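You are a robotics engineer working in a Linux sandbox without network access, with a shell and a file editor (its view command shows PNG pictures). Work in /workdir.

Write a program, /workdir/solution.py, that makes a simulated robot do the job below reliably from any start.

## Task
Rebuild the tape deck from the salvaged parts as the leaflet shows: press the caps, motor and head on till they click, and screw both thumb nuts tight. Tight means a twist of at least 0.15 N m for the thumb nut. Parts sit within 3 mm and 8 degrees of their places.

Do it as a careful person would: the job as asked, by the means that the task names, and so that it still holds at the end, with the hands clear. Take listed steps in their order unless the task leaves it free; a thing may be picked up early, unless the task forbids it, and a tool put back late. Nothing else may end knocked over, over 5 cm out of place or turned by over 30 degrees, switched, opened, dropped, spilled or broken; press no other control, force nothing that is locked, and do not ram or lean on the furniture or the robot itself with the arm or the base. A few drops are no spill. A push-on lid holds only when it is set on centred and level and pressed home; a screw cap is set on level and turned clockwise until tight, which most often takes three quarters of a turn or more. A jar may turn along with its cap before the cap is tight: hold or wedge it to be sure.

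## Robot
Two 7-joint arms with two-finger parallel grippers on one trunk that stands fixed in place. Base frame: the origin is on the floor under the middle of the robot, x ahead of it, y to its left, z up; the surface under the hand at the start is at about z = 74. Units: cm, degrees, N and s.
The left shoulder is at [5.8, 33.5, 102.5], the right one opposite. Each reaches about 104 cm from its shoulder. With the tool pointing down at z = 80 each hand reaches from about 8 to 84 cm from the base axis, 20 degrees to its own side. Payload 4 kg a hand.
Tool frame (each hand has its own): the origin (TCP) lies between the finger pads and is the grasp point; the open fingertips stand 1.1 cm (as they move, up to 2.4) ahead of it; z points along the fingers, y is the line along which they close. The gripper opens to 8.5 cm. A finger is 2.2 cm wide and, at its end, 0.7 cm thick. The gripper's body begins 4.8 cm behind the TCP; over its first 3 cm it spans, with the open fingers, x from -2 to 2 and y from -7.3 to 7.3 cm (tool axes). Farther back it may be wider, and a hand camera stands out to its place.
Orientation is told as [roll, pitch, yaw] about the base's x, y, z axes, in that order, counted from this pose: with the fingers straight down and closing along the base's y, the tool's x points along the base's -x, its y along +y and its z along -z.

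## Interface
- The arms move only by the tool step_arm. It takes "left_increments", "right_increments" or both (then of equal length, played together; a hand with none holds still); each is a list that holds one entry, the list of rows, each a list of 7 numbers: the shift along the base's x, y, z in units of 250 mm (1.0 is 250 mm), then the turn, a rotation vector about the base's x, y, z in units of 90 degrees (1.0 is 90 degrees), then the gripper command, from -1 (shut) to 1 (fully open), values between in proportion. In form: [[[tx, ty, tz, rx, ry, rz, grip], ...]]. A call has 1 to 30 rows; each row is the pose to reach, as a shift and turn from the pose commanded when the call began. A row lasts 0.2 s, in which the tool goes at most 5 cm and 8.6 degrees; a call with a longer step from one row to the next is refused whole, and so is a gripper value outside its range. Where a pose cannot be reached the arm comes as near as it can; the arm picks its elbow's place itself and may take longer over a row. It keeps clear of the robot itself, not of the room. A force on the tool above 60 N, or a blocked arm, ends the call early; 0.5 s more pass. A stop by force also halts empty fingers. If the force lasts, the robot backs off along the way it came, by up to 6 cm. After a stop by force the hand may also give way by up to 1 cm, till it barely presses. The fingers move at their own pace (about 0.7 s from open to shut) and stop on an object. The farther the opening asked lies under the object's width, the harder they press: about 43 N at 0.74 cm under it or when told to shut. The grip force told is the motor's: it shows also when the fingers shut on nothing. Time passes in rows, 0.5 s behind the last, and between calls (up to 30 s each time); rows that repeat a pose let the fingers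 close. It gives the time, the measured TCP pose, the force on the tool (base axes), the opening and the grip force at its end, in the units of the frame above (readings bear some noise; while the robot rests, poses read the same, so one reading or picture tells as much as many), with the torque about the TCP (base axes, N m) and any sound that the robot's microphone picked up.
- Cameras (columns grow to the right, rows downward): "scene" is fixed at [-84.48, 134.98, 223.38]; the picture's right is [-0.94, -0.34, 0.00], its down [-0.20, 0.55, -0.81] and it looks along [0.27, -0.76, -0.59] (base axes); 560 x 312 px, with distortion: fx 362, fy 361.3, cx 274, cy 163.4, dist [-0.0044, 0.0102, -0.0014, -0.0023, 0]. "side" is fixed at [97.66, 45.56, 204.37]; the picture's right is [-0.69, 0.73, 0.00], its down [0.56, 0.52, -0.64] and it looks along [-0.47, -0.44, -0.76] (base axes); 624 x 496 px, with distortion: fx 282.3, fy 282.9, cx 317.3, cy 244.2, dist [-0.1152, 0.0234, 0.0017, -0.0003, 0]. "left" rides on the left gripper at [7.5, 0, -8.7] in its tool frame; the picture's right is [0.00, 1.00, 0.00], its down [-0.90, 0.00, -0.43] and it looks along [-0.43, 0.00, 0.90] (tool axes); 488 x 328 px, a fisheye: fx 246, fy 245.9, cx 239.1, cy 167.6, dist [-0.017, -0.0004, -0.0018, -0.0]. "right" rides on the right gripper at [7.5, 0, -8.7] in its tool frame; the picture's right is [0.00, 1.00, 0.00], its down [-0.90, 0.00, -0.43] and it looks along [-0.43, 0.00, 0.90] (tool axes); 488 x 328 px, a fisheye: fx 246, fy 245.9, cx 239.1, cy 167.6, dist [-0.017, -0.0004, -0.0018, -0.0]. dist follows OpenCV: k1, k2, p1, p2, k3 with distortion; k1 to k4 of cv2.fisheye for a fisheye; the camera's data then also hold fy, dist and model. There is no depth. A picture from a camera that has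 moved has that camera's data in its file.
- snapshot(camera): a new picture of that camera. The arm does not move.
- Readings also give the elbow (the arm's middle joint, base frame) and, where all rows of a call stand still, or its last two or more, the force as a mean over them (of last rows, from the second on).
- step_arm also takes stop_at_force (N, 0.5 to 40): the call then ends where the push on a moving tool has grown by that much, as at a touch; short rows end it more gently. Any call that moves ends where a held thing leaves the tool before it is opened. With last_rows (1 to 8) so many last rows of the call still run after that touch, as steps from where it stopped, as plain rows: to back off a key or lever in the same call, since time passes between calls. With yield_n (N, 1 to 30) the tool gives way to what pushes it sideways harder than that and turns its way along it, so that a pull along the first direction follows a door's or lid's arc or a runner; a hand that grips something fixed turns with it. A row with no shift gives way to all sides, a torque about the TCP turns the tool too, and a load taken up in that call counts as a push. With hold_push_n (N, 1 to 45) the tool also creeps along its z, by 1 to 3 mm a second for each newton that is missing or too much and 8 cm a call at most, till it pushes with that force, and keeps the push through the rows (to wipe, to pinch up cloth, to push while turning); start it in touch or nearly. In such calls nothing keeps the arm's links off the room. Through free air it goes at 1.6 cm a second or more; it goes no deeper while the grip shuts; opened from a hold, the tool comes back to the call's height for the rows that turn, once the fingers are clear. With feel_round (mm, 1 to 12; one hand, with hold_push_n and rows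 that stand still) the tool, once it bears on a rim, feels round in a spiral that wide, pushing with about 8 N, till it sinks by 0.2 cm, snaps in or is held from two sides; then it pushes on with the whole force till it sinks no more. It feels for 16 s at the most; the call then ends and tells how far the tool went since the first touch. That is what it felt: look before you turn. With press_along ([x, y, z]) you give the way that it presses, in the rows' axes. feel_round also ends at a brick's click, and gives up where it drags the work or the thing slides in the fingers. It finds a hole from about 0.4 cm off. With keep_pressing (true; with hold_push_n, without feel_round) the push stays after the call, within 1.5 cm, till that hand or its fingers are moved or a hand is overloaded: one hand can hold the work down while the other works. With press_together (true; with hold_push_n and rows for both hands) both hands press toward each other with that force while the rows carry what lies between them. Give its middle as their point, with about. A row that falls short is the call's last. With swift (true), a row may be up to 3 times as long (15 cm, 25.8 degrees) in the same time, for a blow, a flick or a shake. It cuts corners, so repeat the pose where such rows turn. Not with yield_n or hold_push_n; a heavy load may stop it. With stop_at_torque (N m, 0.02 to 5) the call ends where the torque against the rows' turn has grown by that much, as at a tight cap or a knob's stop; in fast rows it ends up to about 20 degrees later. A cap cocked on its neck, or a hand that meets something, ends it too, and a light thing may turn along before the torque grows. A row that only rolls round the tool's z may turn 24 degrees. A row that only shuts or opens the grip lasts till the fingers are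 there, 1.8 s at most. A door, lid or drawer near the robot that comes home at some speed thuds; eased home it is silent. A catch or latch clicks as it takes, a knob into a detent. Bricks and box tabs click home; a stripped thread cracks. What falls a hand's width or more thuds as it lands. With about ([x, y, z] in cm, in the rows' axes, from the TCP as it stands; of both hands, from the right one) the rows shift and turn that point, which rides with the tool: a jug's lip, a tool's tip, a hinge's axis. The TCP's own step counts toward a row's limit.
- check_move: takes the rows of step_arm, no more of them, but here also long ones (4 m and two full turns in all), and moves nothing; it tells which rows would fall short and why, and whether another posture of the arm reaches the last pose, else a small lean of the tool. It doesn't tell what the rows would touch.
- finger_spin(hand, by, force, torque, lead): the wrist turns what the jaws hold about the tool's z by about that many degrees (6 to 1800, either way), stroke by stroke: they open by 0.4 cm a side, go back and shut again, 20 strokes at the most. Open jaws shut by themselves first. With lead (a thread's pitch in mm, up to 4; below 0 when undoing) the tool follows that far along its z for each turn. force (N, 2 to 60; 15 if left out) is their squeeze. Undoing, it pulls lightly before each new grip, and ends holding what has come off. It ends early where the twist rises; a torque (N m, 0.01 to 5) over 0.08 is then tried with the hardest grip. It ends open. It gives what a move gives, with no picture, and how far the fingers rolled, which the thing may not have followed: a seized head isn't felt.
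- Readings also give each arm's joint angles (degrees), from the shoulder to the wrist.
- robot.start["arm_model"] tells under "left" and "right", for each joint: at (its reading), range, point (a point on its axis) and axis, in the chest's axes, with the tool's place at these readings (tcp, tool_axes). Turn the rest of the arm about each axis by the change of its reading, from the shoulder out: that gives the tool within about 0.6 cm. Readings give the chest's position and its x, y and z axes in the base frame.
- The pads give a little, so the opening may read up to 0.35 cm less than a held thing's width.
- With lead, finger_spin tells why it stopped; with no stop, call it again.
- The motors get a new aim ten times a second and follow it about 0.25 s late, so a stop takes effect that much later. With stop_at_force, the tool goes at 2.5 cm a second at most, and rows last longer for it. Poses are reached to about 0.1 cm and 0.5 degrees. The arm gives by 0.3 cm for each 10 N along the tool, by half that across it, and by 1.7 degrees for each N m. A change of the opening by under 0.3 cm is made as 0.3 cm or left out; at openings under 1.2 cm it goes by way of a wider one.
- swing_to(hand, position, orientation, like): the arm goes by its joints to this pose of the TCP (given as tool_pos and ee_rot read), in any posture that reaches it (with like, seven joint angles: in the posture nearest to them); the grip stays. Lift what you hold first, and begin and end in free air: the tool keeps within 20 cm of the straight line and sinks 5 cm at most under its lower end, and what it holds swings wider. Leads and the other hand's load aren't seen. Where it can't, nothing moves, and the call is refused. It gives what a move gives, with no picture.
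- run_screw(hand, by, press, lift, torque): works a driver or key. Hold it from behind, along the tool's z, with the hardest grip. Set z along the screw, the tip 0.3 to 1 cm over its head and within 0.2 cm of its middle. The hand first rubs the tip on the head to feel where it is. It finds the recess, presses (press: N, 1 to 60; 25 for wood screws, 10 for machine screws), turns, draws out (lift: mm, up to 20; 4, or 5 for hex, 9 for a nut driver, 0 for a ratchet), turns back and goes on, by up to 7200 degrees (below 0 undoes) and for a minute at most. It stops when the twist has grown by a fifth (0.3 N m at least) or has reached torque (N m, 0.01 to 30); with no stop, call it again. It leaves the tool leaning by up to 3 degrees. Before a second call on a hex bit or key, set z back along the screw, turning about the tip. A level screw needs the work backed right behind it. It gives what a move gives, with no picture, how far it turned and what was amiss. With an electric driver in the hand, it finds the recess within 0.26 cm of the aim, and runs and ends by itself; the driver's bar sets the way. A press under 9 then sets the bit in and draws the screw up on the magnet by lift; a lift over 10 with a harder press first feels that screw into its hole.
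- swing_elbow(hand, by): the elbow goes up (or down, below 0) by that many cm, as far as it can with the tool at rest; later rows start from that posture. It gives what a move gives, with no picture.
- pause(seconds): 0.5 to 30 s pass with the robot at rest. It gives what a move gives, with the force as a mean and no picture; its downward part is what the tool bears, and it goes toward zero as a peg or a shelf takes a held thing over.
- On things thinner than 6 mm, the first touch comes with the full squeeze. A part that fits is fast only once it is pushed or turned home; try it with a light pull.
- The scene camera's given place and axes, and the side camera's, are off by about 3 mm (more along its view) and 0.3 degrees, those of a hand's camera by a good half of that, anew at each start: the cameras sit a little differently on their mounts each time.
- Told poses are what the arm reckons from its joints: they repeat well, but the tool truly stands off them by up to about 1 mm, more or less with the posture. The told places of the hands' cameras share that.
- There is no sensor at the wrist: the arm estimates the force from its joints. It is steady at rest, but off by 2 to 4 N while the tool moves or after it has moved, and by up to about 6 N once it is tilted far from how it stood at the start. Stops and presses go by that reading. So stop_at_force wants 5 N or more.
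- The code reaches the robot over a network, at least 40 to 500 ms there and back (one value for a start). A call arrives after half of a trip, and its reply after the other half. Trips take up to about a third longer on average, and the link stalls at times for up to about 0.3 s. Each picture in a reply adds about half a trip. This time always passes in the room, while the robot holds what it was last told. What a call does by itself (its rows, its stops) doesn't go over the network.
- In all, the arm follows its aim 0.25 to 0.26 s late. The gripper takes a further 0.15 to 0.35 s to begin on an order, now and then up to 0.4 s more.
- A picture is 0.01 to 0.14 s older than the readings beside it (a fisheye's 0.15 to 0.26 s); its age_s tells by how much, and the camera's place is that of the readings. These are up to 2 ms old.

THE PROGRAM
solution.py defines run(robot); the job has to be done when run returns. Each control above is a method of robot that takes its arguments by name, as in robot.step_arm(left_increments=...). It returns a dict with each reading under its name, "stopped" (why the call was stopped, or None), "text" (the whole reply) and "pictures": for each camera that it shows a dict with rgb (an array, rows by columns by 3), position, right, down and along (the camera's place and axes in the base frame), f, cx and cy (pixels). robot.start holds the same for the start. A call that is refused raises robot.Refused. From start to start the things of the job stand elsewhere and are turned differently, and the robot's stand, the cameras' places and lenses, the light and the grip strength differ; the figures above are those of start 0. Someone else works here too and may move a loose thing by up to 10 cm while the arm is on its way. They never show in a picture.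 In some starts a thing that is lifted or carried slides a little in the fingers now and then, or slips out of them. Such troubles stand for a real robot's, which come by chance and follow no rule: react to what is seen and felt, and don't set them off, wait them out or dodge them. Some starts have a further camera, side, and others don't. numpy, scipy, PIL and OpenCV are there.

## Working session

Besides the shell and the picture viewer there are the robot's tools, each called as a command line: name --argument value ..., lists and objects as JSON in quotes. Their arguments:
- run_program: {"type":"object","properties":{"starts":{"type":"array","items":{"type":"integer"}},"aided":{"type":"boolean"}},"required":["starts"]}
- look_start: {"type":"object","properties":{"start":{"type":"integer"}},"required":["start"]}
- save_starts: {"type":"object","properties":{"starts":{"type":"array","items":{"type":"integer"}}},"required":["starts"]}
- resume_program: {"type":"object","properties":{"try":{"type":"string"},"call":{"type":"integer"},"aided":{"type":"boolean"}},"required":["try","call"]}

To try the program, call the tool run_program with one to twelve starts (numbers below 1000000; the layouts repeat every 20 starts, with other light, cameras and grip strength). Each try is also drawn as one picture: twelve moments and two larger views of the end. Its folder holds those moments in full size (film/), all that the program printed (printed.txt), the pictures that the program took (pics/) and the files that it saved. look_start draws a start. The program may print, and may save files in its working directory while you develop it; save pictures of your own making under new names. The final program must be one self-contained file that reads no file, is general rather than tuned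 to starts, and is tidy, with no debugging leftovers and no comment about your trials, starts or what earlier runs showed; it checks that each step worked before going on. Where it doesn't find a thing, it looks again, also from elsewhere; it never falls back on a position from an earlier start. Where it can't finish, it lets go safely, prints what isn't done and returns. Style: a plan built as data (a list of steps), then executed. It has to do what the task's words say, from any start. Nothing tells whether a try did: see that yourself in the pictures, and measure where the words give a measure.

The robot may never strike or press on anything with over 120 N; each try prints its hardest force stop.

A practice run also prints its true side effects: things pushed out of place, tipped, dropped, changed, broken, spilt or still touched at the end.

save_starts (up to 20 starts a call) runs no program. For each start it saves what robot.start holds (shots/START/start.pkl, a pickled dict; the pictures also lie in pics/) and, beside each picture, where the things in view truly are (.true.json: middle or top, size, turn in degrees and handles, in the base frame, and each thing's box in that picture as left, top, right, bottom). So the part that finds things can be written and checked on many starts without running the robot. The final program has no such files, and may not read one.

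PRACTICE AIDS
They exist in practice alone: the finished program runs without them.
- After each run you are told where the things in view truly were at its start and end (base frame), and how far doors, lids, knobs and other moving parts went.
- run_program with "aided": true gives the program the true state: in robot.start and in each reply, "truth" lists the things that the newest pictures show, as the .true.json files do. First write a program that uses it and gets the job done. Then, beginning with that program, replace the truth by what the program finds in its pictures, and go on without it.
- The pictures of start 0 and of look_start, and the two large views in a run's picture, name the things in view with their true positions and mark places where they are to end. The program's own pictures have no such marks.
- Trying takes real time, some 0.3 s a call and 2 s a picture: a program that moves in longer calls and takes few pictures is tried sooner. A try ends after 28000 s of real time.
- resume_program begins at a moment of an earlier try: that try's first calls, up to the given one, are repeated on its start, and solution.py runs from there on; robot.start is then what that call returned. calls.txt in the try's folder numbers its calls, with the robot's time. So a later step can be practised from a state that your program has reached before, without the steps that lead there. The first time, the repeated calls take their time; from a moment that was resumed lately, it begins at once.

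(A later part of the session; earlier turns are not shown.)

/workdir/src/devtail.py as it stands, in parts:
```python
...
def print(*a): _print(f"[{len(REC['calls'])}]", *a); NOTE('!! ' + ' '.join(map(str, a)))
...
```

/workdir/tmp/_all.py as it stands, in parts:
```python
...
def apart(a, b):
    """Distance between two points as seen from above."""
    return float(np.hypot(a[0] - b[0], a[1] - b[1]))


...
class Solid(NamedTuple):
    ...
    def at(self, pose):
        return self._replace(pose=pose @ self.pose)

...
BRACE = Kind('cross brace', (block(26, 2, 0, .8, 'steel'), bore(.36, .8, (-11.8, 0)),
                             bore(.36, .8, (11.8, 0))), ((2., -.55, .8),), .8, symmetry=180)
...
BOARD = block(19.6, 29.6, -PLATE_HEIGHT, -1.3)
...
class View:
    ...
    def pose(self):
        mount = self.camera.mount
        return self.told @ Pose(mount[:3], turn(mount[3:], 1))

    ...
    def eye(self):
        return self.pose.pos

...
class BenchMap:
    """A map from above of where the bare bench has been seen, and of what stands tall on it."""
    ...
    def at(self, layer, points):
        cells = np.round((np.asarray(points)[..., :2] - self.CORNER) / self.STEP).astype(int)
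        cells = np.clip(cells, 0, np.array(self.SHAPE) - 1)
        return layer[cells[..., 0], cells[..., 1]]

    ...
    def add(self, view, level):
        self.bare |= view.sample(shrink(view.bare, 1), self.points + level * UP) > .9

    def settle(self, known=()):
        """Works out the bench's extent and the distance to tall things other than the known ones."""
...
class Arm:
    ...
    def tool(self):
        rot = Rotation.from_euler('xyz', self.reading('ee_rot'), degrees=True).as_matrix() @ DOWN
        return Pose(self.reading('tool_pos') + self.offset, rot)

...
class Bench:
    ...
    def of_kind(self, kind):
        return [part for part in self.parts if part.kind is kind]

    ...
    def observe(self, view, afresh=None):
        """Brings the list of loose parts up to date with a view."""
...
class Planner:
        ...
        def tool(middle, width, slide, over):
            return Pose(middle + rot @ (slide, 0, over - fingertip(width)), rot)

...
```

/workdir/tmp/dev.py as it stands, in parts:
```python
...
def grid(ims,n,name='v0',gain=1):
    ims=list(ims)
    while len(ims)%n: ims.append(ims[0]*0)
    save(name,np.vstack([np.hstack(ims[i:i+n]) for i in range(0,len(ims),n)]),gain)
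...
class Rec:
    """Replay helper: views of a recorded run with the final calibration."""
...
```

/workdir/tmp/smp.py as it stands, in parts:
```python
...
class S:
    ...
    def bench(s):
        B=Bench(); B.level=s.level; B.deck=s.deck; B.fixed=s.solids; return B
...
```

```bash
cd /workdir && cat src/p8_work.py src/devtail.py src/x_drop.py
```

```text
# ---------------------------------------------------------------- doing the steps

class Fitter:
    ATTEMPTS = 12       # moves of a part and fresh starts, for each step
    TWIST = .25         # N m to which a nut is tightened
    PUSHES = (15, 22, 30, 38, 45, 45)

    def __init__(self, robot):
        self.arms = [Arm(robot, 'left'), Arm(robot, 'right')]
        self.bench = Bench()
        self.rover = Rover(self.arms, self.bench)
        self.planner = Planner(self.arms, self.bench)
        self.hop = None

    def fit(self, step):
        """Does one step, starting afresh after a setback."""
        setbacks = 0
        for _ in range(self.ATTEMPTS):
            try:
                arm = self.fetch(step)
                self.carry(arm)
                if self.hop.final:
                    return self.install(arm, step)
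                self.set_down(arm, self.hop.put)
            except Setback as setback:
                print(f'{step.kind.name}: {setback}')
                self.recover()
                setbacks += 1
                if setbacks > 2:
                    self.bench.fallen.add(step.kind.name)
        raise Stuck('too many setbacks')

    def inspect(self, view, part):
        """The part as a close view shows it."""
        near = [other for other in self.bench.well_seen(part.kind) if apart(other.middle, part.middle) < 2.5]
        if view is None or not near:
            raise Setback('it is not where it was')
        part = min(near, key=lambda other: apart(other.middle, part.middle))
        part.pose = refine([view], part.kind, part.pose, sliding(part.kind, part.pose), self.bench.solids(but=part))
        part.seen_from = 0
        return part

    def choose(self, step):
        """The part to take for a step; sets the hop that it is to make."""
        seat, self.hop = self.planner.seat_poses(step)[0].pos, None
        parts = sorted(self.rover.find(step.kind),
                       key=lambda part: (not part.astray, apart(part.middle, seat) + part.seen_from))
        if not parts and step.kind.name in self.bench.fallen:
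            raise Stuck('it was not found')
        if not parts:
            self.bench.fallen.add(step.kind.name)
            raise Setback('it was not found standing as it came')
        for part in parts:
            if part.kind is BRACE:
                across = bearing(part.pose.rot[:, 0]) + np.array([-90, 90])
                part = self.inspect(self.rover.look_at(part.middle, 11, across, part), part)
            self.hop = self.planner.next_hop(part, step)
            if self.hop:
                return part
        if parts[0].seen_from == 0:
            raise Stuck('no hand can take it')
        self.inspect(self.rover.look_at(parts[0].middle, 8, afresh=parts[0]), parts[0])
        return self.choose(step)

    def fetch(self, step):
        """Looks closely at a part for the step and takes hold of it; gives the arm that holds it."""
        part = self.choose(step)
        for looks in range(4):
            arm, grasp = self.hop.grasp.arm, self.hop.grasp
            self.rover.travel(arm, grasp.stand_off, grasp.opening)
            view = arm.look()
            self.bench.observe(view, None if part.kind is BRACE else part)
            part = self.inspect(view, part)
            if looks < 2 or apart(part.pose.pos, grasp.tool(grasp.held.pos)) > .15:
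                self.hop = self.planner.next_hop(part, step)
            if self.hop is None:
                raise Setback('it lies awkwardly')
            grasp = self.hop.grasp
            if (grasp.arm is arm and np.linalg.norm(arm.tool.pos - grasp.stand_off.pos) < 2.5
                    and angle(arm.tool.rot, grasp.tool.rot) < 32):
                self.pick(part, grasp)
                return arm
        raise Setback('it would not stay put')

    def pick(self, part, grasp):
        arm = grasp.arm
        arm.grip(grasp.opening)
        arm.go(grasp.stand_off, within=.08)
        if arm.feel(grasp.tool, 9, .5):
            raise Setback('the fingers met something on their way in')
        arm.grip(0)
        if not (arm.opening > .8 if part.astray else -.4 < arm.opening - grasp.width < .25):
            raise Setback('the fingers did not close on it')
        self.bench.parts.remove(part)
        arm.load = Part(part.kind, Pose(arm.tool.inverse()(part.pose.pos), grasp.held.rot), astray=part.astray)
        if self.hop.final:
            self.check_hold(arm, arm.look(), 1 / 2)

    @staticmethod
    def check_hold(arm, view, weight):
        """Corrects where the part sits in the jaws by a view; a clear slide counts in full."""
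        held = arm.load.pose.shifted(Y * (view.jaw_middle() - arm.load.pose.pos))
        if arm.load.kind is not BRACE:
            seen = refine([view], arm.load.kind, arm.tool @ held, [(.04 * arm.tool.rot[:, 0], np.zeros(3))])
            slide = arm.tool.inverse()(seen.pos) - held.pos
            held = held.shifted(slide * (1 if abs(slide[0]) > .2 else weight))
        arm.load.pose = held

    def carry(self, arm):
        opening = arm.opening
        for pose in self.hop.route:
            arm.go(pose)
            if abs(arm.opening - opening) > .12:
                self.bench.fallen.add(arm.load.kind.name)
                raise Setback('it has shifted in the fingers')

    def release(self, arm):
        arm.load = None
        arm.grip(max(arm.opening, self.hop.grasp.width) + RELEASE)

    def set_down(self, arm, put, anyhow=False):
        """Lowers the held part on to the bench and lets go of it."""
        arm.feel(put.shifted(.8 * UP), 8, .5) or arm.feel(put.shifted(-.1 * UP), 8, .15)
        if arm.tool.pos[2] > put.pos[2] + .9 and not (anyhow or arm.load.astray):
            raise Setback('something is in the way of setting it down')
        part = Part(arm.load.kind, arm.tool @ arm.load.pose, 30)
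        lean = 90 * round(part.lean / 90)
        heading = bearing(part.pose.rot[:, 2]) if lean == 90 else bearing(part.pose.rot[:, 1]) - 90
        part.pose = resting(part.kind, part.middle, max(self.bench.level, part.pose.pos[2] * (part.kind is BRACE)),
                            heading, lean)
        self.release(arm)
        self.bench.parts.append(part)
        self.bench.miss(part)
        arm.go(backed(arm.tool, 4), 1.5)

    def install(self, arm, step):
        """Seats the held part, makes it fast and checks that it is home."""
        self.seat(arm, step)
        hold, load = arm.tool, arm.load
        if step.finish == 'screw':
            self.screw(arm)
        self.release(arm)
        proud = self.press(arm, step, hold(X * load.pose.pos))
        if proud < -.3:
            arm.dropped = Part(step.kind, hold @ load.pose)
            raise Setback('it is not on its seat')
        if proud > .2 or step.finish == 'click' and not arm.clicked:
            self.take_off(arm, step, hold, load, proud)
            raise Setback('it did not go home')
        self.bench.wanted.remove(step.kind)
        self.bench.fixed = placed(step.kind.solids, self.planner.seat_poses(step)[0]) + self.bench.fixed

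    def seat(self, arm, step):
        """Lowers the held part on to its pin or into its socket."""
        seat = self.hop.put @ self.hop.grasp.held
        arm.go(self.hop.put.shifted(UP * (step.entry + .6)), 1.5)
        view = arm.look()
        self.check_hold(arm, view, 1 / 3)
        put = seat.shifted(deck_error(view, self.bench.deck)) @ arm.load.pose.inverse()
        arm.go(put.shifted(UP * (step.entry + .4)), within=.045)
        force = 20 if step.kind.radius > 2.6 else 8 if step.finish == 'screw' else 12
        entered = put.pos[2] + step.entry - min(.25, step.entry / 5)
        arm.clicked = False
        arm.feel(put.shifted(-1.5 * UP), force)
        if arm.tool.pos[2] > entered:
            arm.push(10, rows=3, feel_round=4)
            arm.feel(Pose(np.array([*arm.tool.pos[:2], put.pos[2] - 1.5]), arm.tool.rot), force)
        if arm.tool.pos[2] > entered:
            raise Setback('it did not go on')

    def screw(self, arm):
        arm.load, axis = None, arm.tool.pos[:2]
        for _ in range(8):
            height = arm.tool.pos[2]
            stopped = arm.command('finger_spin', hand=arm.name, by=1440, force=15, torque=self.TWIST, lead=1.)
            arm.asked = arm.opening
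            if 'torque asked for' in stopped:
                return
            if stopped:                             # a fresh, level hold
                self.release(arm)
                level = attitude(bearing(arm.tool.rot[:, 1]) - 90)
                arm.go(Pose(np.array([*axis, arm.tool.pos[2]]), level), within=.1)
                arm.feel(Pose(np.array([*axis, height]), level), 9)
        raise Stuck('it does not get tight')

    def unscrew(self, arm):
        for _ in range(5):
            arm.command('finger_spin', hand=arm.name, by=-1440, force=30, lead=-1.)
            if arm.opening < self.hop.grasp.width + .3:
                return
        raise Stuck('it neither goes home nor comes off')

    def press(self, arm, step, spot):
        """Presses the seated part with the fingertips; gives how far it then stands above its seat."""
        top = self.bench.deck(step.seat)[2] + step.kind.height + fingertip(step.kind.straddle)
        home = Pose(np.array([*spot[:2], top]), attitude(bearing(arm.tool.rot[:, 1]) - 90))
        above = home.shifted(UP * (step.entry + .3 if arm.tool.pos[2] > self.hop.put.pos[2] + .5 else 1))
        arm.go(Pose(np.array([*arm.tool.pos[:2], above.pos[2]]), home.rot), 1.5)
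        arm.grip(step.kind.straddle)

        def gauge():
            arm.go(above, within=.08)
            arm.feel(home.shifted(-UP), 7, .12)
            return arm.tool.pos[2] - top

        def is_home():
            return arm.clicked if step.finish == 'click' else arm.tool.pos[2] - top < .15

        proud = gauge()
        if proud > -.3 and not is_home():
            for force in self.PUSHES:
                arm.push(force, aside=1.3 * (home.pos - arm.tool.pos) * (1, 1, 0))
                if is_home():
                    break
            proud = gauge()
        arm.go(above.shifted(UP))
        return proud

    def take_off(self, arm, step, hold, load, proud):
        """Takes hold again of a part that stands proud of its seat."""
        hold = Pose(np.array([*hold.pos[:2], self.hop.put.pos[2] + proud]), hold.rot)
        arm.grip(self.hop.grasp.width + RELEASE)
        arm.go(Pose(np.array([*hold.pos[:2], arm.tool.pos[2]]), hold.rot), within=.1)
        arm.feel(hold, 9)
        if step.finish == 'screw':
            self.unscrew(arm)
        arm.grip(0)
        arm.load = load

    def put_back(self, arm):
        """Takes the held part back the way it came."""
        arm.follow([arm.tool] * 4)
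        route = self.hop.route
        arm.go(arm.tool.shifted(UP * max(route[0].pos[2] - arm.tool.pos[2], 0)), 1.5)
        arm.go(route[0])
        if arm.load.astray:
            arm.go(route[1])
        self.set_down(arm, self.hop.put if arm.load.astray else self.hop.grasp.tool)

    def put_down(self, arm):
        """Lowers the held part where it is, on to whatever is there."""
        lowest = (arm.tool @ arm.load.pose)(load_skin(arm.load.kind, Pose(np.zeros(3))))[:, 2].min()
        self.set_down(arm, arm.tool.shifted(UP * (self.bench.level - lowest)), anyhow=True)

    def back_out(self, arm):
        if arm.asked == 0 and arm.opening > .5:
            arm.grip(arm.opening + RELEASE)
        if arm.tool.pos[2] < self.bench.level + self.bench.LOW:
            arm.go(backed(arm.tool, 3), 1.5)

    def recover(self):
        """Gets the hands empty and out into clear air."""
        if self.hop:
            self.planner.failed.append(self.hop.grasp)
        for arm in self.arms:
            for action, loaded in ((self.put_back, True), (self.put_down, True), (self.back_out, False)):
                try:
                    if bool(arm.load) == loaded and not arm.parked:
                        action(arm)
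                except Setback as setback:
                    print(f'{arm.name} hand: {setback}')
            if arm.dropped:
                self.bench.miss(arm.dropped)
                self.bench.fallen.add(arm.dropped.kind.name)
                arm.dropped = None
        self.bench.unsettle()

    def clear_away(self):
        self.recover()
        for arm in self.arms:
            try:
                if not arm.parked:
                    self.rover.park(arm)
            except Setback as setback:
                print(f'{arm.name} hand: {setback}')


def run(robot):
    fitter, steps = Fitter(robot), list(PLAN)
    try:
        fitter.rover.get_bearings()
        while steps:
            fitter.fit(steps[0])
            steps.pop(0)
    except (Setback, Stuck) as trouble:
        print(f'Stopped at the {steps[0].kind.name}: {trouble}')
    fitter.clear_away()
    print('Not done: ' + ', '.join(step.kind.name for step in steps) if steps else 'The tape deck is rebuilt.')


# ======== DEV ONLY
import pickle, time, traceback
np.set_printoptions(precision=2, suppress=True, linewidth=170)
REC = dict(calls=[], notes=[])
def NOTE(line): open('trace.txt', 'a').write(f"{len(REC['calls'])} {line}\n")
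class Spy:
    def __init__(s, r): s.r = r; s.start = r.start; s.Refused = r.Refused; REC['start'] = r.start
    def __getattr__(s, k):
        def f(**kw):
            try: L = getattr(s.r, k)(**kw)
            except s.r.Refused as e:
                NOTE(f'   REFUSED {k} {e}'); raise
            REC['calls'].append((k, kw, L))
            if k != 'snapshot':
                e = [l[:200] for l in L['text'].split('\n') if not l.startswith(('left_', 'right_', 'chest', 't:', 'stopped in row', 'stops so far', 'heard: snap')) and 'joints allow' not in l]
                if e or L['stopped'] and 'as much as was asked' not in L['stopped']: NOTE(f"   # {k} {L['stopped']} {e}")
            return L
        return f
_print = print
def print(*a): _print(f"[{len(REC['calls'])}]", *a); NOTE('!! ' + ' '.join(map(str, a)))
def ang(T): yaw = bearing(T.rot[:, 1]) - 90; z = turn(UP, -yaw) @ T.rot[:, 2]; return round(wrap(yaw)), round(np.degrees(np.arctan2(-z[0], -z[2])))
def spy_on(cls, name, after):
    old = getattr(cls, name)
    def new(*a, **k):
        t = time.process_time(); r = old(*a, **k); after(r, time.process_time() - t, *a); return r
    setattr(cls, name, new)
spy_on(Fitter, '__init__', lambda r, t, F, robot: REC.update(F=F))
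spy_on(Planner, 'next_hop', lambda h, t, P, part, step: NOTE(f"plan {part.kind.name} at {part.middle} lean {part.lean:.0f}: " + (f"{h.grasp.arm.name} {'final' if h.final else 'stage'} pick {ang(h.grasp.tool)} held {h.grasp.held.pos} open {h.grasp.opening:.1f} put {ang(h.put)} {h.put.pos} cruise {h.route[0].pos[2]:.1f}" if h else 'NONE') + f" {t:.1f}s"))
_check = Fitter.check_hold
def log_hand(arm, view, weight):
    old = arm.load.pose; _check(arm, view, weight); r = arm.load.pose
    if abs(r.pos[0] - old.pos[0]) > .05 or weight < .4: NOTE(f"   in hand {r.pos} from {old.pos} w {arm.opening}")
    REC['notes'].append(dict(tag='hand', n=len(REC['calls']), kind=arm.load.kind.name, arm=arm.name, held=tuple(old), seen=tuple(r)))
Fitter.check_hold = staticmethod(log_hand)
spy_on(Fitter, 'seat', lambda r, t, F, arm, step: NOTE(f"   seated d={arm.tool.pos - F.hop.put.pos} F={arm.reading('force')} {'snap' if arm.clicked else ''}"))
spy_on(Fitter, 'press', lambda r, t, F, arm, step, spot: NOTE(f"   pressed proud={r:.2f} {'snap' if arm.clicked else ''}"))
spy_on(Arm, 'push', lambda r, t, arm, force, *a: NOTE(f"   push {force} F={arm.reading('force')} {'snap' if arm.clicked else ''}"))
spy_on(Rover, 'look_at', lambda r, t, R, point, height, *a: NOTE(f"   look_at {point} {height} {r and r.tool.pos}"))
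spy_on(Arm, 'look', lambda v, t, arm: setattr(v, 'n', len(REC['calls'])))
def log_exam(r, t, R, kind, point, sights=()):
    T = {(tuple(x['centre']), x['tilt']) for c in REC['calls'][-14:] for x in c[2].get('truth') or [] if kind.name in x['name'] and apart(x['centre'], point) < 15}
    P = [f"{p.kind.name} {p.middle} lean {p.lean:.0f}{'*' * bool(p.astray)}" for p in R.bench.parts if p.examined and apart(p.middle, point) < 4]
    NOTE(f"   examine{' DECK' * bool(sights)} {kind.name} at {point}: {P} truth {T} {t:.0f}s")
spy_on(Rover, 'examine', log_exam)
_run = run
def run(robot):
    t = time.time()
    try: _run(Spy(robot))
    except Exception: traceback.print_exc()
    F = REC.pop('F'); B = F.bench
    REC.update(deck=B.deck and tuple(B.deck), level=B.level, cams={a.name: (a.camera.mount, a.camera.tint, a.offset) for a in F.arms},
               parts=[(p.kind.name, p.middle, p.seen_from) for p in B.parts], room=B.map.room.astype(np.float16), inland=B.map.inland.astype(np.float16))
    pickle.dump(REC, open('rec.pkl', 'wb'))
    print('pics', sum(c[0] == 'snapshot' for c in REC['calls']), 'cpu', round(time.process_time()), 'real', round(time.time() - t))

# ---- dev: lets go of parts on their way to practise the recovery
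_carry, _fit = Fitter.carry, Fitter.fit
STATE = dict(drop=False, n=0); SHARE, ON_DECK = .55, .3
def carry(self, arm):
    if not (self.hop.final and STATE['drop']): return _carry(self, arm)
    STATE['drop'] = False; rng = STATE['rng']; a, b = self.hop.route
    arm.go(a)
    if rng.random() < ON_DECK:
        arm.go(b); spot = self.bench.deck([rng.uniform(-9, 8), rng.uniform(-14, 14), 0]); way = turn(UP, rng.uniform(0, 360))[:, 0]
        end = Pose(np.array([*spot[:2], max(b.pos[2], 85.5)]), b.rot)
    else:
        way = (b.pos - a.pos) / np.linalg.norm(b.pos - a.pos); end = Pose(a.pos + (b.pos - a.pos) * rng.uniform(.05, .4) + UP * rng.uniform(0, 2), turn(a.rot[:, 1], rng.uniform(-25, 25)) @ a.rot)
    try: arm.go(end.shifted(-2 * way))
    except Setback: pass
    load, arm.load = arm.load, None; arm.asked = min(arm.opening + 2, WIDE)
    try: arm.follow(line(arm.tool, end.shifted(2 * way), 1.))
    except Setback: pass
    arm.follow([arm.tool] * 6)
    if load: arm.dropped = Part(load.kind, end @ load.pose)
    self.hop = None
    raise Setback('TEST')
def fit(self, step):
    rng = STATE.setdefault('rng', np.random.default_rng(int(abs(self.arms[0].robot.start['pictures']['left']['rgb'].sum()))))
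    STATE['drop'] = step.kind is not BRACE and rng.random() < SHARE
    try: _fit(self, step)
    except Stuck as e:
        _print('SKIP', step.kind.name, e, len(REC['calls'])); NOTE(f'SKIP {step.kind.name} {e}'); self.recover(); self.bench.wanted.remove(step.kind)
        STATE['n'] += 1
        if STATE['n'] > 1: raise
Fitter.carry, Fitter.fit = carry, fit
def print(*a):
    NOTE('!! ' + ' '.join(map(str, a)))
    if a[0].startswith(('Stopped', 'The', 'pics')): _print(*a)
```

```bash
cd /workdir && ls; ls tmp | head -80; cat tmp/dev.py; cat tmp/ed.py; cat tmp/simfall.py; cat tmp/flow.py
```

```text
build.sh
pics
runs
shots
solution.py
src
src_bak_015
src_bak_017
src_bak_018
src_bak_020
src_bak_023
start0
tmp
_all.py
_x
a.txt
a1.py
b.txt
ba.pkl
ba.py
base.py
cam.py
dev.py
e1.py
e2.py
e3.py
e4.py
e5.py
e6.py
ed.py
flow.py
hov.py
l24.py
leaf.py
loc.log
loc.pkl
loc.py
locrep.py
locshow.py
mkdata.py
neg.log
o1.py
o2.py
ov.py
parts.py
pins.py
q.py
res
res_old
sheet.py
simfall.py
simplan.py
slide.py
smp
smp.py
stats.py
t1.py
up.py
v.png
v.py
v0.png
v1.png
v2.png
wid.py
import sys,pickle,glob,json,time
src=''.join(open(f).read() for f in sorted(glob.glob('/workdir/src/p[0-9]_*.py')))
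import os
if not os.path.exists('/workdir/tmp/_all.py') or open('/workdir/tmp/_all.py').read()!=src: open('/workdir/tmp/_all.py','w').write(src)
from _all import *
np.set_printoptions(precision=2,suppress=True,linewidth=170)
DOWN=np.diag([-1.,1,-1])
def toolpose(r,h): return Pose(np.array(r[h+'_tool_pos'],float),Rotation.from_euler('xyz',r[h+'_ee_rot'],degrees=True).as_matrix()@DOWN)
def load8(s):
    log,T=pickle.load(open(f'/workdir/runs/008_start{s}/log.pkl','rb')); cams={}; V=[]
    for tag,h,r,c in log:
        cam=cams.setdefault(h,None) or cams.__setitem__(h,Camera(c)) or cams[h]
        v=View(cam,c,np.zeros(3),toolpose(r,h),r[h+'_width']); v.tag=tag; v.h=h; V.append(v)
    for h,cam in cams.items(): cam.tint=bench_tint([v for v in V if v.h==h and v.tag=='survey'],74)
    return V,T
def save(name,rgb,gain=1): cv2.imwrite('/workdir/tmp/'+name+'.png',np.clip(np.asarray(rgb,float)[:,:,::-1]*gain,0,255).astype(np.uint8))
def grid(ims,n,name='v0',gain=1):
    ims=list(ims)
    while len(ims)%n: ims.append(ims[0]*0)
    save(name,np.vstack([np.hstack(ims[i:i+n]) for i in range(0,len(ims),n)]),gain)
NAME={'idler gear':IDLER,'reel table':REEL,'reel cap':REEL_CAP,'loading motor':MOTOR,'cam gear':CAM,'capstan flywheel':FLYWHEEL,'audio head':HEAD,'pinch roller':PINCH,'guide roller':GUIDE,'lower drum':LOWER_DRUM,'upper drum':UPPER_DRUM,'drum cap':DRUM_CAP,'cross brace':BRACE,'thumb nut':NUT}
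def truepose(t):
    k=NAME[t['name']]; R=turn(UP,t['yaw'])@turn(Y,t['tilt']); c=np.array(t['centre'],float)
    if t['tilt']==90 and c[2]<76: c[2]=74+k.radius
    if t['tilt']==0 and t['foot_top_z'][0]==74: c[2]=74+k.length/2
    return k,Pose(c-R[:,2]*k.length/2,R)
def calib8(s):
    V,T=load8(s); C=np.array([t for t in T if t['name']=='cross brace'][0]['centre'])-[10.5,29,-.8]; D={}
    for h in ('left','right'):
        vs=[v for v in V if v.h==h and (v.tag=='cal' or v.tag=='survey')]
        D[h]=calibrate([(v,find_marks(v,match_plate(v,Pose(C))[1])) for v in vs],Pose(C),.03)
    return V,T,D,C
def overlay(v,solids,centre,half=3.5,size=240,label='',gain=1.4):
    u=v.pixels(centre); r=half*246/np.linalg.norm(centre-v.eye); g=np.linspace(r,-r,size)
    U,W=np.meshgrid(u[0]+g,u[1]+g); U=U.astype(np.float32); W=W.astype(np.float32)
    im=np.clip(cv2.remap(v.rgb,U,W,cv2.INTER_CUBIC)*gain,0,255)
    f=cast(v.eye,cv2.remap(v.rays(),U,W,cv2.INTER_LINEAR),solids).faces; e=(f!=np.roll(f,1,0))|(f!=np.roll(f,1,1)); e&=((np.indices(e.shape)//2).sum(0)%3==0)
    im[e]=(255,0,255); im=np.ascontiguousarray(im.astype(np.uint8)); cv2.putText(im,label,(3,12),0,.42,(255,255,0),1); return im

class Rec:
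    """Replay helper: views of a recorded run with the final calibration."""
    def __init__(s,run):
        s.dir=f'/workdir/runs/{run}'; s.R=R=pickle.load(open(s.dir+'/rec.pkl','rb'))
        class Rb: start=R['start']
        s.arms={h:Arm(Rb,h) for h in ('left','right')}
        for h,a in s.arms.items(): a.camera.mount,a.camera.tint,a.offset=R['cams'][h]
        s.deck=Pose(*R['deck']); s.level=R['level']; s.views={}
        for h,a in s.arms.items(): v=a.view(R['start']['pictures'][h]); v.h=h; v.truth=R['start'].get('truth'); s.views[-1-(h=='left')]=v
        for n,(k,kw,L) in enumerate(R['calls'],1):
            if k=='snapshot':
                h=kw['camera']; v=s.arms[h].view(L['pictures'][h]); v.h=h; v.truth=L.get('truth'); s.views[n]=v
            elif 'left_tool_pos' in L:
                for a in s.arms.values(): a.reply=L
    def bench(s):
        B=Bench(); B.level=s.level; B.deck=s.deck; B.fixed=placed(CHASSIS,s.deck); B.map.room=s.R['room'].astype(np.float32); B.map.inland=s.R['inland'].astype(np.float32); return B
def calls(r,a,b):
    for n in range(a,b+1):
        k,kw,L=r.R['calls'][n-1]
        if k=='snapshot': print(n,'snap',kw['camera']); continue
        h=kw.get('hand') or ('left' if 'left_increments' in kw else 'right')
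        rows=kw.get(h+'_increments',[[]])[0]
        print(n,k[:5],h[0],len(rows),np.array(rows[-1])*[25,25,25,90,90,90,1] if rows else '',{x:y for x,y in kw.items() if x not in ('hand','like',h+'_increments','position','orientation')},'->',np.array(L[h+'_tool_pos']),np.array(L[h+'_ee_rot']),'F',np.array(L[h+'_force']),'w',L[h+'_width'],'q',np.round(L[h+'_joint angles']).astype(int),(L['stopped'] or '')[25:60],L.get('heard',''))
import sys
def sub(f,a,b,n=1):
    p='/workdir/src/'+f; s=open(p).read()
    assert s.count(a)>=1,(f,a)
    assert n==0 or s.count(a)==n,(f,a,s.count(a))
    open(p,'w').write(s.replace(a,b))
from simplan import *
def settle(kind,lean):
    tip={IDLER.name:68,REEL.name:74,CAM.name:75,FLYWHEEL.name:74,NUT.name:66}.get(kind.name,np.degrees(np.arctan2(kind.radius,kind.length/2)))
    if lean<tip-8: return 0.
    L=[l for l in leans(kind,True) if l>0]; return min(L,key=lambda l:abs(l-lean))
s=int(sys.argv[1]); r,B,T=world(s); rng=np.random.default_rng(s)
arms=[FakeArm(a) for a in r.arms.values()]; P=Planner(arms,B); Rv=Rover(arms,B); done=[]
for step in PLAN:
    c=sorted(B.of_kind(step.kind),key=lambda p:p.seen_from+apart(p.middle,B.deck.pos))
    if not c: continue
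    part=c[0]; kind=step.kind; out=[]
    for lean0 in leans(kind,True)[1:] if kind not in done and kind is not BRACE and not kind.lies else []:
        spots,room=B.free_spots(part); near=[q for q in spots if apart(q,B.deck.pos)<35 and B.map.at(B.map.room,q)>4 and q[0]<80]
        part.pose=resting(kind,near[rng.integers(len(near))],B.level,rng.uniform(0,360),lean0); hs=f'{lean0:.0f}:'; t=time.process_time()
        for _ in range(6):
            h=P.next_hop(part,step)
            if h is None: hs+=f'NONE{part.middle[:2]} head {bearing(part.pose.rot[:,2]):.0f}'; break
            if h.final: hs+='F'; break
            new=h.put@h.grasp.held; l=Part(kind,new).lean; l2=settle(kind,l)
            hs+=f'{l:.0f}>{l2:.0f}' +('d%.1f'%(new(load_skin(kind,Pose(np.zeros(3))))[:,2].min()-B.level))+' '
            part.pose=resting(kind,new(UP*kind.length/2),B.level,bearing(new.rot[:,1])-90 if l2<20 else bearing(new.rot[:,2]),l2)
        out.append(hs+f' {time.process_time()-t:.0f}s')
    if out: print(s,kind.name,' | '.join(out),flush=True)
    done.append(kind); B.parts.remove(part); B.wanted.remove(kind); B.fixed=placed(kind.solids,P.seat_poses(step)[0])+B.fixed
import glob,sys,re
for f in sorted(glob.glob(f'/workdir/runs/{sys.argv[1]}_*/trace.txt')):
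    out=[]; cur=None
    for l in open(f):
        n,l=l.strip().split(' ',1); l=l.strip()
        if l.startswith('!!'):
            if ': TEST' in l: cur=[f"{n} {l[3:].split(':')[0]}:"]; out.append(cur)
            elif cur is not None and not l.startswith(('!! The','!! pics')): cur.append('<'+l.split(': ',1)[-1][:26]+'>')
        elif cur is None: continue
        elif l.startswith('examine'):
            m=re.search(r"\['(.*?) \[.*lean (\d+\*?)",l); t=re.findall(r'\), (\d+)\)',l)
            cur.append(('D' if 'DECK' in l else 'e')+((m.group(2) if m.group(1) in cur[0] else m.group(1)[:5]) if m else '-')+('/'+'|'.join(sorted(set(t))) if t else ''))
        elif l.startswith('SKIP'): cur.append('SKIP'); cur=None
        elif l.startswith('pressed'): cur.append('OK'); cur=None
    print(f.split('/')[-2][4:],' ; '.join(' '.join(c[:22]) for c in out))
```

```bash
cd /workdir && ls -d tries/* 2>/dev/null | tail -30; cat tmp/smp.py tmp/loc.py tmp/locrep.py; df -h /workdir | tail -1
```

```text
from dev import *
KN={k.name:k for k in KINDS}
def load():
    if not os.path.exists('/workdir/tmp/smp'):
        os.makedirs('/workdir/tmp/smp')
        for i,s in enumerate(pickle.load(open('/workdir/tmp/samples.pkl','rb'))): pickle.dump(s,open(f'/workdir/tmp/smp/{i}.pkl','wb'))
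load()
CAMS={}
class S:
    def __init__(s,i):
        s.__dict__.update(pickle.load(open(f'/workdir/tmp/smp/{i}.pkl','rb'))); s.i=i; s.kind=KN[s.kind]; s.deck=Pose(*s.deck)
        def un(p):
            h,pic,off,tool,w=p
            if (s.run,h) not in CAMS: c=CAMS[s.run,h]=Camera(pic); c.mount,c.tint,_=s.cams[h]
            return View(CAMS[s.run,h],pic,off,Pose(*tool),w)
        for k in ('close','views','refs'): setattr(s,k,[un(p) for p in getattr(s,k)])
        s.wide=s.wide and un(s.wide); s.solids=[Solid(Pose(*x[0]),*x[1:]) for x in s.solids]
    def bench(s):
        B=Bench(); B.level=s.level; B.deck=s.deck; B.fixed=s.solids; return B
if __name__=='__main__':
    ims=[]
    for i in map(int,sys.argv[1:]):
        s=S(i); ims+=[overlay(v,[],s.point,3.2,150,f"{i} {s.truth and s.truth['tilt']}",1.3) for v in s.close[:2]]
    grid(ims,8)
from smp import *
import multiprocessing as mp
def one(job):
    i,kname=job; s=S(i); t=time.time(); B=s.bench(); kind=KN.get(kname,s.kind)
    n=len(CHASSIS); dk=BOARD.at(s.deck)
    solids=[x for x in s.solids if apart(x.pose.pos,s.point)>kind.radius+1.2 or dk.distance(np.r_[x.pose.pos[:2],s.level+.5])<0]
    on=dk.distance(np.array([*s.point[:2],s.level+.5]))<0 or kname and s.views
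    sights=[(v,B.discount(v,e,kind)) for v,e in zip(s.views,s.refs)] if on else []
    local=np.concatenate([lattice(2.4,2.4,.3)+(*s.point[:2],s.level+z) for z in np.arange(.6,9 if on else 3,.4)])
    if kname and on: local=s.deck(np.concatenate([lattice(13, 18, .3) + z * UP for z in np.arange(-2, 6.5, .4)]))
    close=[(v,v.clear&~grow(v.outline(solids),2)) for v in s.close]
    if len(close)<2: return job,None
    centre=likeliest(sights or close,kind,local); sights+=close
    levels=[s.level]+[s.deck.pos[2]]*bool(on)
    kinds=[kind]+[o for o in KINDS if not on and o not in (kind,BRACE) and .7<o.radius/kind.radius<1.4 and (KINDS.index(o)>KINDS.index(kind))]
    res=[Locator(sights,k,centre,solids).best(levels,k is kind) for k in kinds]
    res=sorted([(sc,p and p.kind.name,p and tuple(p.pose),p and p.astray) for sc,p in res],key=lambda r:-r[0])
    return job,dict(res=res,kind=kind.name,truth=s.truth,deck=bool(s.views),on=on,centre=centre,t=time.time()-t)
if __name__=='__main__':
    ids=[(int(x.split(':')[0]),x.split(':')[1].replace('_',' ') if ':' in x else None) for x in sys.argv[1:]]
    os.makedirs('res',exist_ok=True)
    with mp.Pool(2) as P:
        for job,r in P.imap_unordered(one,ids): pickle.dump((job,r),open(f'res/{job[0]:03d}_{job[1]}.pkl','wb'))
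from dev import *
KN={k.name:k for k in KINDS}; n=0
for f in sorted(glob.glob('res/*.pkl')):
    (i,neg),r=pickle.load(open(f,'rb'))
    if not r: continue
    sc,name,pose,astray=r['res'][0]; T=r['truth']; p=name and Part(KN[name],Pose(*pose))
    tl=T and T['tilt']; sym=r['kind'] in('pinch roller','guide roller','lower drum')
    ok=(not p) if neg else p and name==r['kind'] and (not T or (abs(p.lean-tl)<8 or sym and abs(180-p.lean-tl)<8) and np.linalg.norm(p.middle-T['centre'])<.6)
    close=len(r['res'])>1 and sc and r['res'][1][0]>.8*sc
    n+=bool(ok)
    if not ok or close: print(i,neg,r['kind'],tl,'ok' if ok else 'BAD',p and f"{name} {p.lean:.0f}{'*'*bool(astray)} {sc:.0f} {p.middle}",[(x[1],round(x[0])) for x in r['res'][1:2]],f"{r['t']:.0f}s")
print(n,'ok')
/dev/vda        252G  7.7G   74G  10% /
```

```bash
cd /workdir && cat tmp/simplan.py; grep -n -B12 -A6 'no hand can' runs/023_start75/trace.txt | cut -c1-220 | head -60
```

```text
from dev import *
import sys,copy
RUN={0:'015_start0',6:'015_start6',15:'015_start15',16:'015_start16',13:None}
for s in (1,2,3,4,7,18): RUN[s]=f'013_start{s}'
for s in (5,8,9,10,11,12,14,17,19): RUN[s]=f'016_start{s}'
KN={k.name:k for k in KINDS}
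class FakeArm(Arm):
    def __init__(s,a):
        s.__dict__.update(a.__dict__); s._tool=Pose(np.array([32.,s.side*58,110]),attitude(s.side*90)); s._q=s.chain.posture(s._tool); s.parked=True; s.asked=WIDE; s.n=0
    tool=property(lambda s:s._tool); angles=property(lambda s:s._q)
    def go(s,goal,stride=3.,within=.3):
        s.chain.is_sound=lambda q: q is not None and s.chain.slack(q)>0 and abs(q[5])>8
        q=s.chain.trace(s._q,line(s._tool,goal,stride)); del s.chain.is_sound
        if q is None: raise Setback(f'short {s._tool.pos} -> {goal.pos} {s._q}')
        s._q=q[-1]; s._tool=goal
    def grip(s,o): s.asked=o
    def swing(s,goal,q): s._q=q; s._tool=goal
def world(s):
    r=Rec(RUN[s]); B=r.bench()
    ov=[v for n,v in r.views.items() if n<=76 and v.tool.pos[2]>100]
    B.map=BenchMap()
    for v in ov: B.map.add(v,74.)
    B.map.settle([BOARD.at(B.deck)])
    for n,v in sorted([(n,v) for n,v in r.views.items() if n<=76 and v.tool.pos[2]>100],key=lambda p:-p[1].eye[1]): B.observe(v)
    T=[]
    for f in glob.glob(f'/workdir/shots/{s}/pics/*.true.json'):
        J=json.load(open(f)); T+=J if isinstance(J,list) else J['things']
    return r,B,T
def ang(T): yaw = bearing(T.rot[:, 1]) - 90; z = turn(UP, -yaw) @ T.rot[:, 2]; return round(wrap(yaw)), round(np.degrees(np.arctan2(-z[0], -z[2]))), round(np.degrees(np.arcsin(T.rot[2,1])))
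def simulate(s,seed=None,verbose=False):
    r,B,T=world(s); rng=np.random.default_rng(seed)
    extra=[(p.kind.name,p.middle[:2],round(p.seen_from)) for p in B.parts if p.seen_from>75 or len(B.of_kind(p.kind))>B.wanted.count(p.kind)]
    if extra and seed is None: print(s,'   extra',*extra)
    arms=[FakeArm(a) for a in r.arms.values()]; P=Planner(arms,B); Rv=Rover(arms,B); out=[]; t0=time.process_time(); worst=0
    for step in PLAN:
        c=sorted(B.of_kind(step.kind),key=lambda p:p.seen_from+apart(p.middle,B.deck.pos))
        if not c: out.append('MISSING '+step.kind.name); continue
        part=c[0]; hs=''
        if seed is not None and step.kind is not BRACE:
            spots,room=B.free_spots(part); near=[q for q in spots if apart(q,part.middle)<10.5 and B.map.at(B.map.room,q)>4 and q[0]<85]
            if near: part.pose=resting(part.kind,near[rng.integers(len(near))],B.level,rng.uniform(0,360),90. if part.kind.lies else 0.)
        for _ in range(5):
            t=time.process_time(); h=P.next_hop(part,step); worst=max(worst,time.process_time()-t)
            if h is None: hs+=f'NONE{part.middle[:2]} lean {part.lean:.0f} head {bearing(part.pose.rot[:,2]):.0f}'; break
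            g=h.grasp; a=g.arm
            if verbose: print(step.kind.name,part.middle,a.name,ang(g.tool),g.held.pos,'->',ang(h.put),h.put.pos,h.final)
            try:
                Rv.travel(a,g.stand_off,g.opening); a.go(g.tool); a.grip(g.width)
                for p in h.route+[h.put]: a.go(p)
                a.grip(g.width+RELEASE); a.go(backed(h.put,4))
            except Setback as e: hs+=f'[{e} {a.tool.pos} {ang(a.tool)} -> {g.stand_off.pos} {ang(g.tool)}]'; a._tool=Pose(np.array([32.,a.side*58,110]),attitude(a.side*90)); a._q=a.chain.posture(a._tool)
            new=h.put@g.held; hs+=a.name[0].upper() if h.final else a.name[0]+('^' if abs(Part(part.kind,new).lean-part.lean)>30 else '')+('~' if ang(g.tool)[2] else '')
            if h.final: break
            l=Part(part.kind,new).lean
            part.pose=resting(part.kind,new(UP*part.kind.length/2),B.level,bearing(new.rot[:,1])-90 if l<20 else bearing(new.rot[:,2]),0. if l<20 else 90.)
        B.parts.remove(part); B.wanted.remove(step.kind); B.fixed=placed(step.kind.solids,P.seat_poses(step)[0])+B.fixed
        out.append(hs if 'NONE' not in hs and '[' not in hs else step.kind.name+':'+hs)
    print(s,seed,' '.join(out),f'{time.process_time()-t0:.0f}s worst {worst:.0f}',flush=True)
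if __name__=='__main__':
    seed=None if sys.argv[1]=='-' else int(sys.argv[1])
    for s in map(int,sys.argv[2:]): simulate(s,None if seed is None else seed+s,len(sys.argv)==3)
63-490    seated d=[-0.02 -0.    0.13] F=[-1.2  0.5  1.5] 
64-499    push 15 F=[-4.7  4.2 14.2] snap
65-503    pressed proud=0.02 snap
66-503 plan motor at [64.15 -1.24 75.25] lean 90: left stage pick (-160, 0) held [-1.77  0.    2.13] open 4.0 put (-160, 0) [49.58 22.5  77.36] cruise 84.4 3.1s
67-508 plan motor at [64.17 -0.62 75.25] lean 90: left stage pick (-146, 0) held [-2.12  0.    2.13] open 3.4 put (-146, 0) [49.88 22.69 77.36] cruise 84.4 4.2s
68-515    # step_arm stopped in row 6 (left hand): the held thing left the tool; the commanded pose is now the measured one []
69-515 !! motor: it slipped out of the fingers
70-520    look_at [55.83 12.78 74.  ] 17 [52.95 11.09 90.95]
71-531    examine motor at [60.1  20.14 75.25]: ['motor [60.17 20.14 75.25] lean 90'] truth {((60.1, 20.2, 75.2), 90)} 13s
72-531 plan motor at [60.17 20.14 75.25] lean 90: NONE 4.0s
73-535    look_at [60.17 20.14 75.25] 8 [59.88 19.65 83.2 ]
74-535 plan motor at [60.2  20.16 75.25] lean 90: NONE 3.9s
75:535 SKIP motor no hand can take it
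76-536 plan cam gear at [39.29 32.27 75.06] lean 0: left final pick (-120, 0) held [0.   0.   3.56] open 3.2 put (-120, 0) [57.48  4.52 80.17] cruise 84.5 0.3s
77-540 plan cam gear at [39.33 32.26 75.06] lean 0: left final pick (-120, 0) held [0.   0.   3.56] open 3.2 put (-120, 0) [57.48  4.52 80.17] cruise 84.5 0.3s
78-547    # step_arm stopped in row 4 (left hand): the held thing left the tool; the commanded pose is now the measured one []
79-549 !! cam gear: TEST
80-554    look_at [50.99 -1.62 74.  ] 17 [49.31 -4.58 90.93]
81-581    examine DECK cam gear at [64.99  3.14 79.  ]: [] truth {((69.1, 4.0, 75.0), 0)} 8s
```

```bash
cd /workdir && grep -n -B14 -A2 'SKIP motor' runs/023_start69/trace.txt | cut -c1-220; grep -B16 -A2 'SKIP lower' runs/023_start62/trace.txt | cut -c1-220
```

```text
73-518    in hand [-0.06 -0.09  2.68] from [-0.05 -0.12  2.68] w 1.6
74-521    seated d=[ 0.17 -0.03  0.16] F=[ 0.4 -3.6  1.1] 
75-527    push 15 F=[-0.6  2.1 15. ] snap
76-533    pressed proud=0.02 snap
77-533 plan motor at [36.05 -0.33 75.25] lean 90: left stage pick (80, -25) held [-1.61  0.    2.63] open 4.0 put (60, 65) [47.79 24.07 76.57] cruise 84.0 0.6s
78-538 plan motor at [36.03 -0.38 75.25] lean 90: left stage pick (72, -25) held [-1.61 -0.    2.63] open 4.0 put (72, 65) [52.46 24.21 76.57] cruise 86.0 0.5s
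79-547 plan motor at [51.98 22.53 75.8 ] lean 0: left final pick (72, 0) held [0.   0.   3.38] open 4.0 put (30, 0) [51.93 10.59 79.98] cruise 82.8 0.1s
80-553 plan motor at [51.82 22.47 75.8 ] lean 0: left final pick (75, 0) held [0.   0.   3.38] open 4.0 put (30, 0) [51.93 10.59 79.98] cruise 82.8 0.1s
81-563 !! motor: TEST
82-568    look_at [55.9   3.06 74.  ] 17 [58.73  4.71 91.  ]
83-581    examine motor at [73.21 13.12 75.2 ]: ['motor [72.54 10.54 75.8 ] lean 0'] truth set() 3s
84-581 plan motor at [72.54 10.54 75.8 ] lean 0: NONE 10.7s
85-586    look_at [72.54 10.54 75.8 ] 8 [67.25 10.   83.8 ]
86-586 plan motor at [72.51 10.19 75.8 ] lean 0: NONE 10.7s
87:586 SKIP motor no hand can take it
88-587 plan cam gear at [37.3  21.1  75.05] lean 0: left final pick (-120, 0) held [0.   0.   3.56] open 3.2 put (-120, 0) [57.33  9.59 80.16] cruise 88.0 0.4s
89-591 plan cam gear at [37.43 21.16 75.05] lean 0: left final pick (-120, 0) held [0.   0.   3.56] open 3.2 put (-120, 0) [57.33  9.59 80.16] cruise 88.0 0.3s
1391    look_at [37.89 31.98 73.98] 17 [39.62 34.85 90.97]
1394    look_at [55.89 32.   73.98] 17 [57.58 34.84 91.  ]
1397    look_at [73.89 32.02 73.98] 17 [72.32 34.82 90.97]
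1400    look_at [ 37.93 -10.02  73.98] 17 [36.28 -7.14 90.98]
1403    look_at [ 55.93 -10.    73.98] 17 [54.27 -7.12 91.  ]
1408    look_at [73.93 -9.98 73.98] 17 [ 71.07 -11.64  90.92]
1411    look_at [ 37.94 -24.02  73.98] 17 [ 40.8  -25.68  90.95]
1414    look_at [ 55.94 -24.    73.98] 17 [ 58.82 -25.61  91.07]
1417    look_at [ 37.96 -38.02  73.98] 17 [ 39.62 -40.88  90.88]
1420    look_at [ 55.96 -38.    73.98] 17 [ 57.67 -40.95  91.  ]
1423    look_at [ 37.97 -52.02  73.98] 17 [ 38.07 -55.3   90.96]
1426    look_at [ 55.97 -52.    73.98] 17 [ 55.95 -55.35  91.06]
1429    look_at [ 73.97 -51.98  73.98] 17 [ 70.66 -51.99  91.  ]
1432    look_at [ 37.98 -66.02  73.98] 17 [ 34.7  -66.02  90.97]
1435    look_at [ 55.98 -66.    73.98] 17 [ 52.72 -66.09  90.97]
1438    look_at [ 73.98 -65.98  73.98] 17 [ 63.89 -65.93  87.98]
1438 SKIP lower drum it was not found
1438 plan upper drum at [ 64.44 -37.71  74.79] lean 0: right final pick (-150, 0) held [0.   0.   2.27] open 6.9 put (-150, 0) [56.33 -9.5  80.65] cruise 85.4 0.2s
1443 plan upper drum at [ 64.44 -37.64  74.79] lean 0: right final pick (-150, 0) held [0.   0.   2.27] open 6.9 put (-150, 0) [56.33 -9.5  80.65] cruise 85.4 0.2s
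```

```bash
cd /workdir/tmp && cat > c75.py <<'EOF'
from simplan import *
r=Rec('023_start75'); B=r.bench()
ov=[v for n,v in r.views.items() if n<=76 and v.tool.pos[2]>100]
B.map=BenchMap()
for v in ov: B.map.add(v,74.)
B.map.settle([BOARD.at(B.deck)])
for v in sorted(ov,key=lambda v:-v.eye[1]): B.observe(v)
if __name__=='__main__':
    print(B.deck.pos,[(p.kind.name,p.middle) for p in B.parts if apart(p.middle,[60,20])<14], B.of_kind(BRACE)[0].pose.rot[:,0])
    print([t for t in r.views[535].truth if 'motor' in t['name']])
    grid([cv2.resize(r.views[n].rgb,None,fx=1.5,fy=1.5) for n in r.views if 520<n<=535][:4],2,gain=1.3)
EOF
python3 c75.py
```

```text
[52.11 -5.   76.6 ] [('cross brace', array([62.54, 24.3 , 75.81])), ('idler gear', array([53.21, 17.36, 75.01])), ('reel cap', array([58.77, 21.95, 74.65]))] [0. 1. 0.]
[{'name': 'loading motor', 'centre': [60.1, 20.2, 75.2], 'size': [2.5, 2.5, 3.6], 'yaw': 19.0, 'tilt': 90, 'foot_top_z': [73.8, 76.7]}]
```

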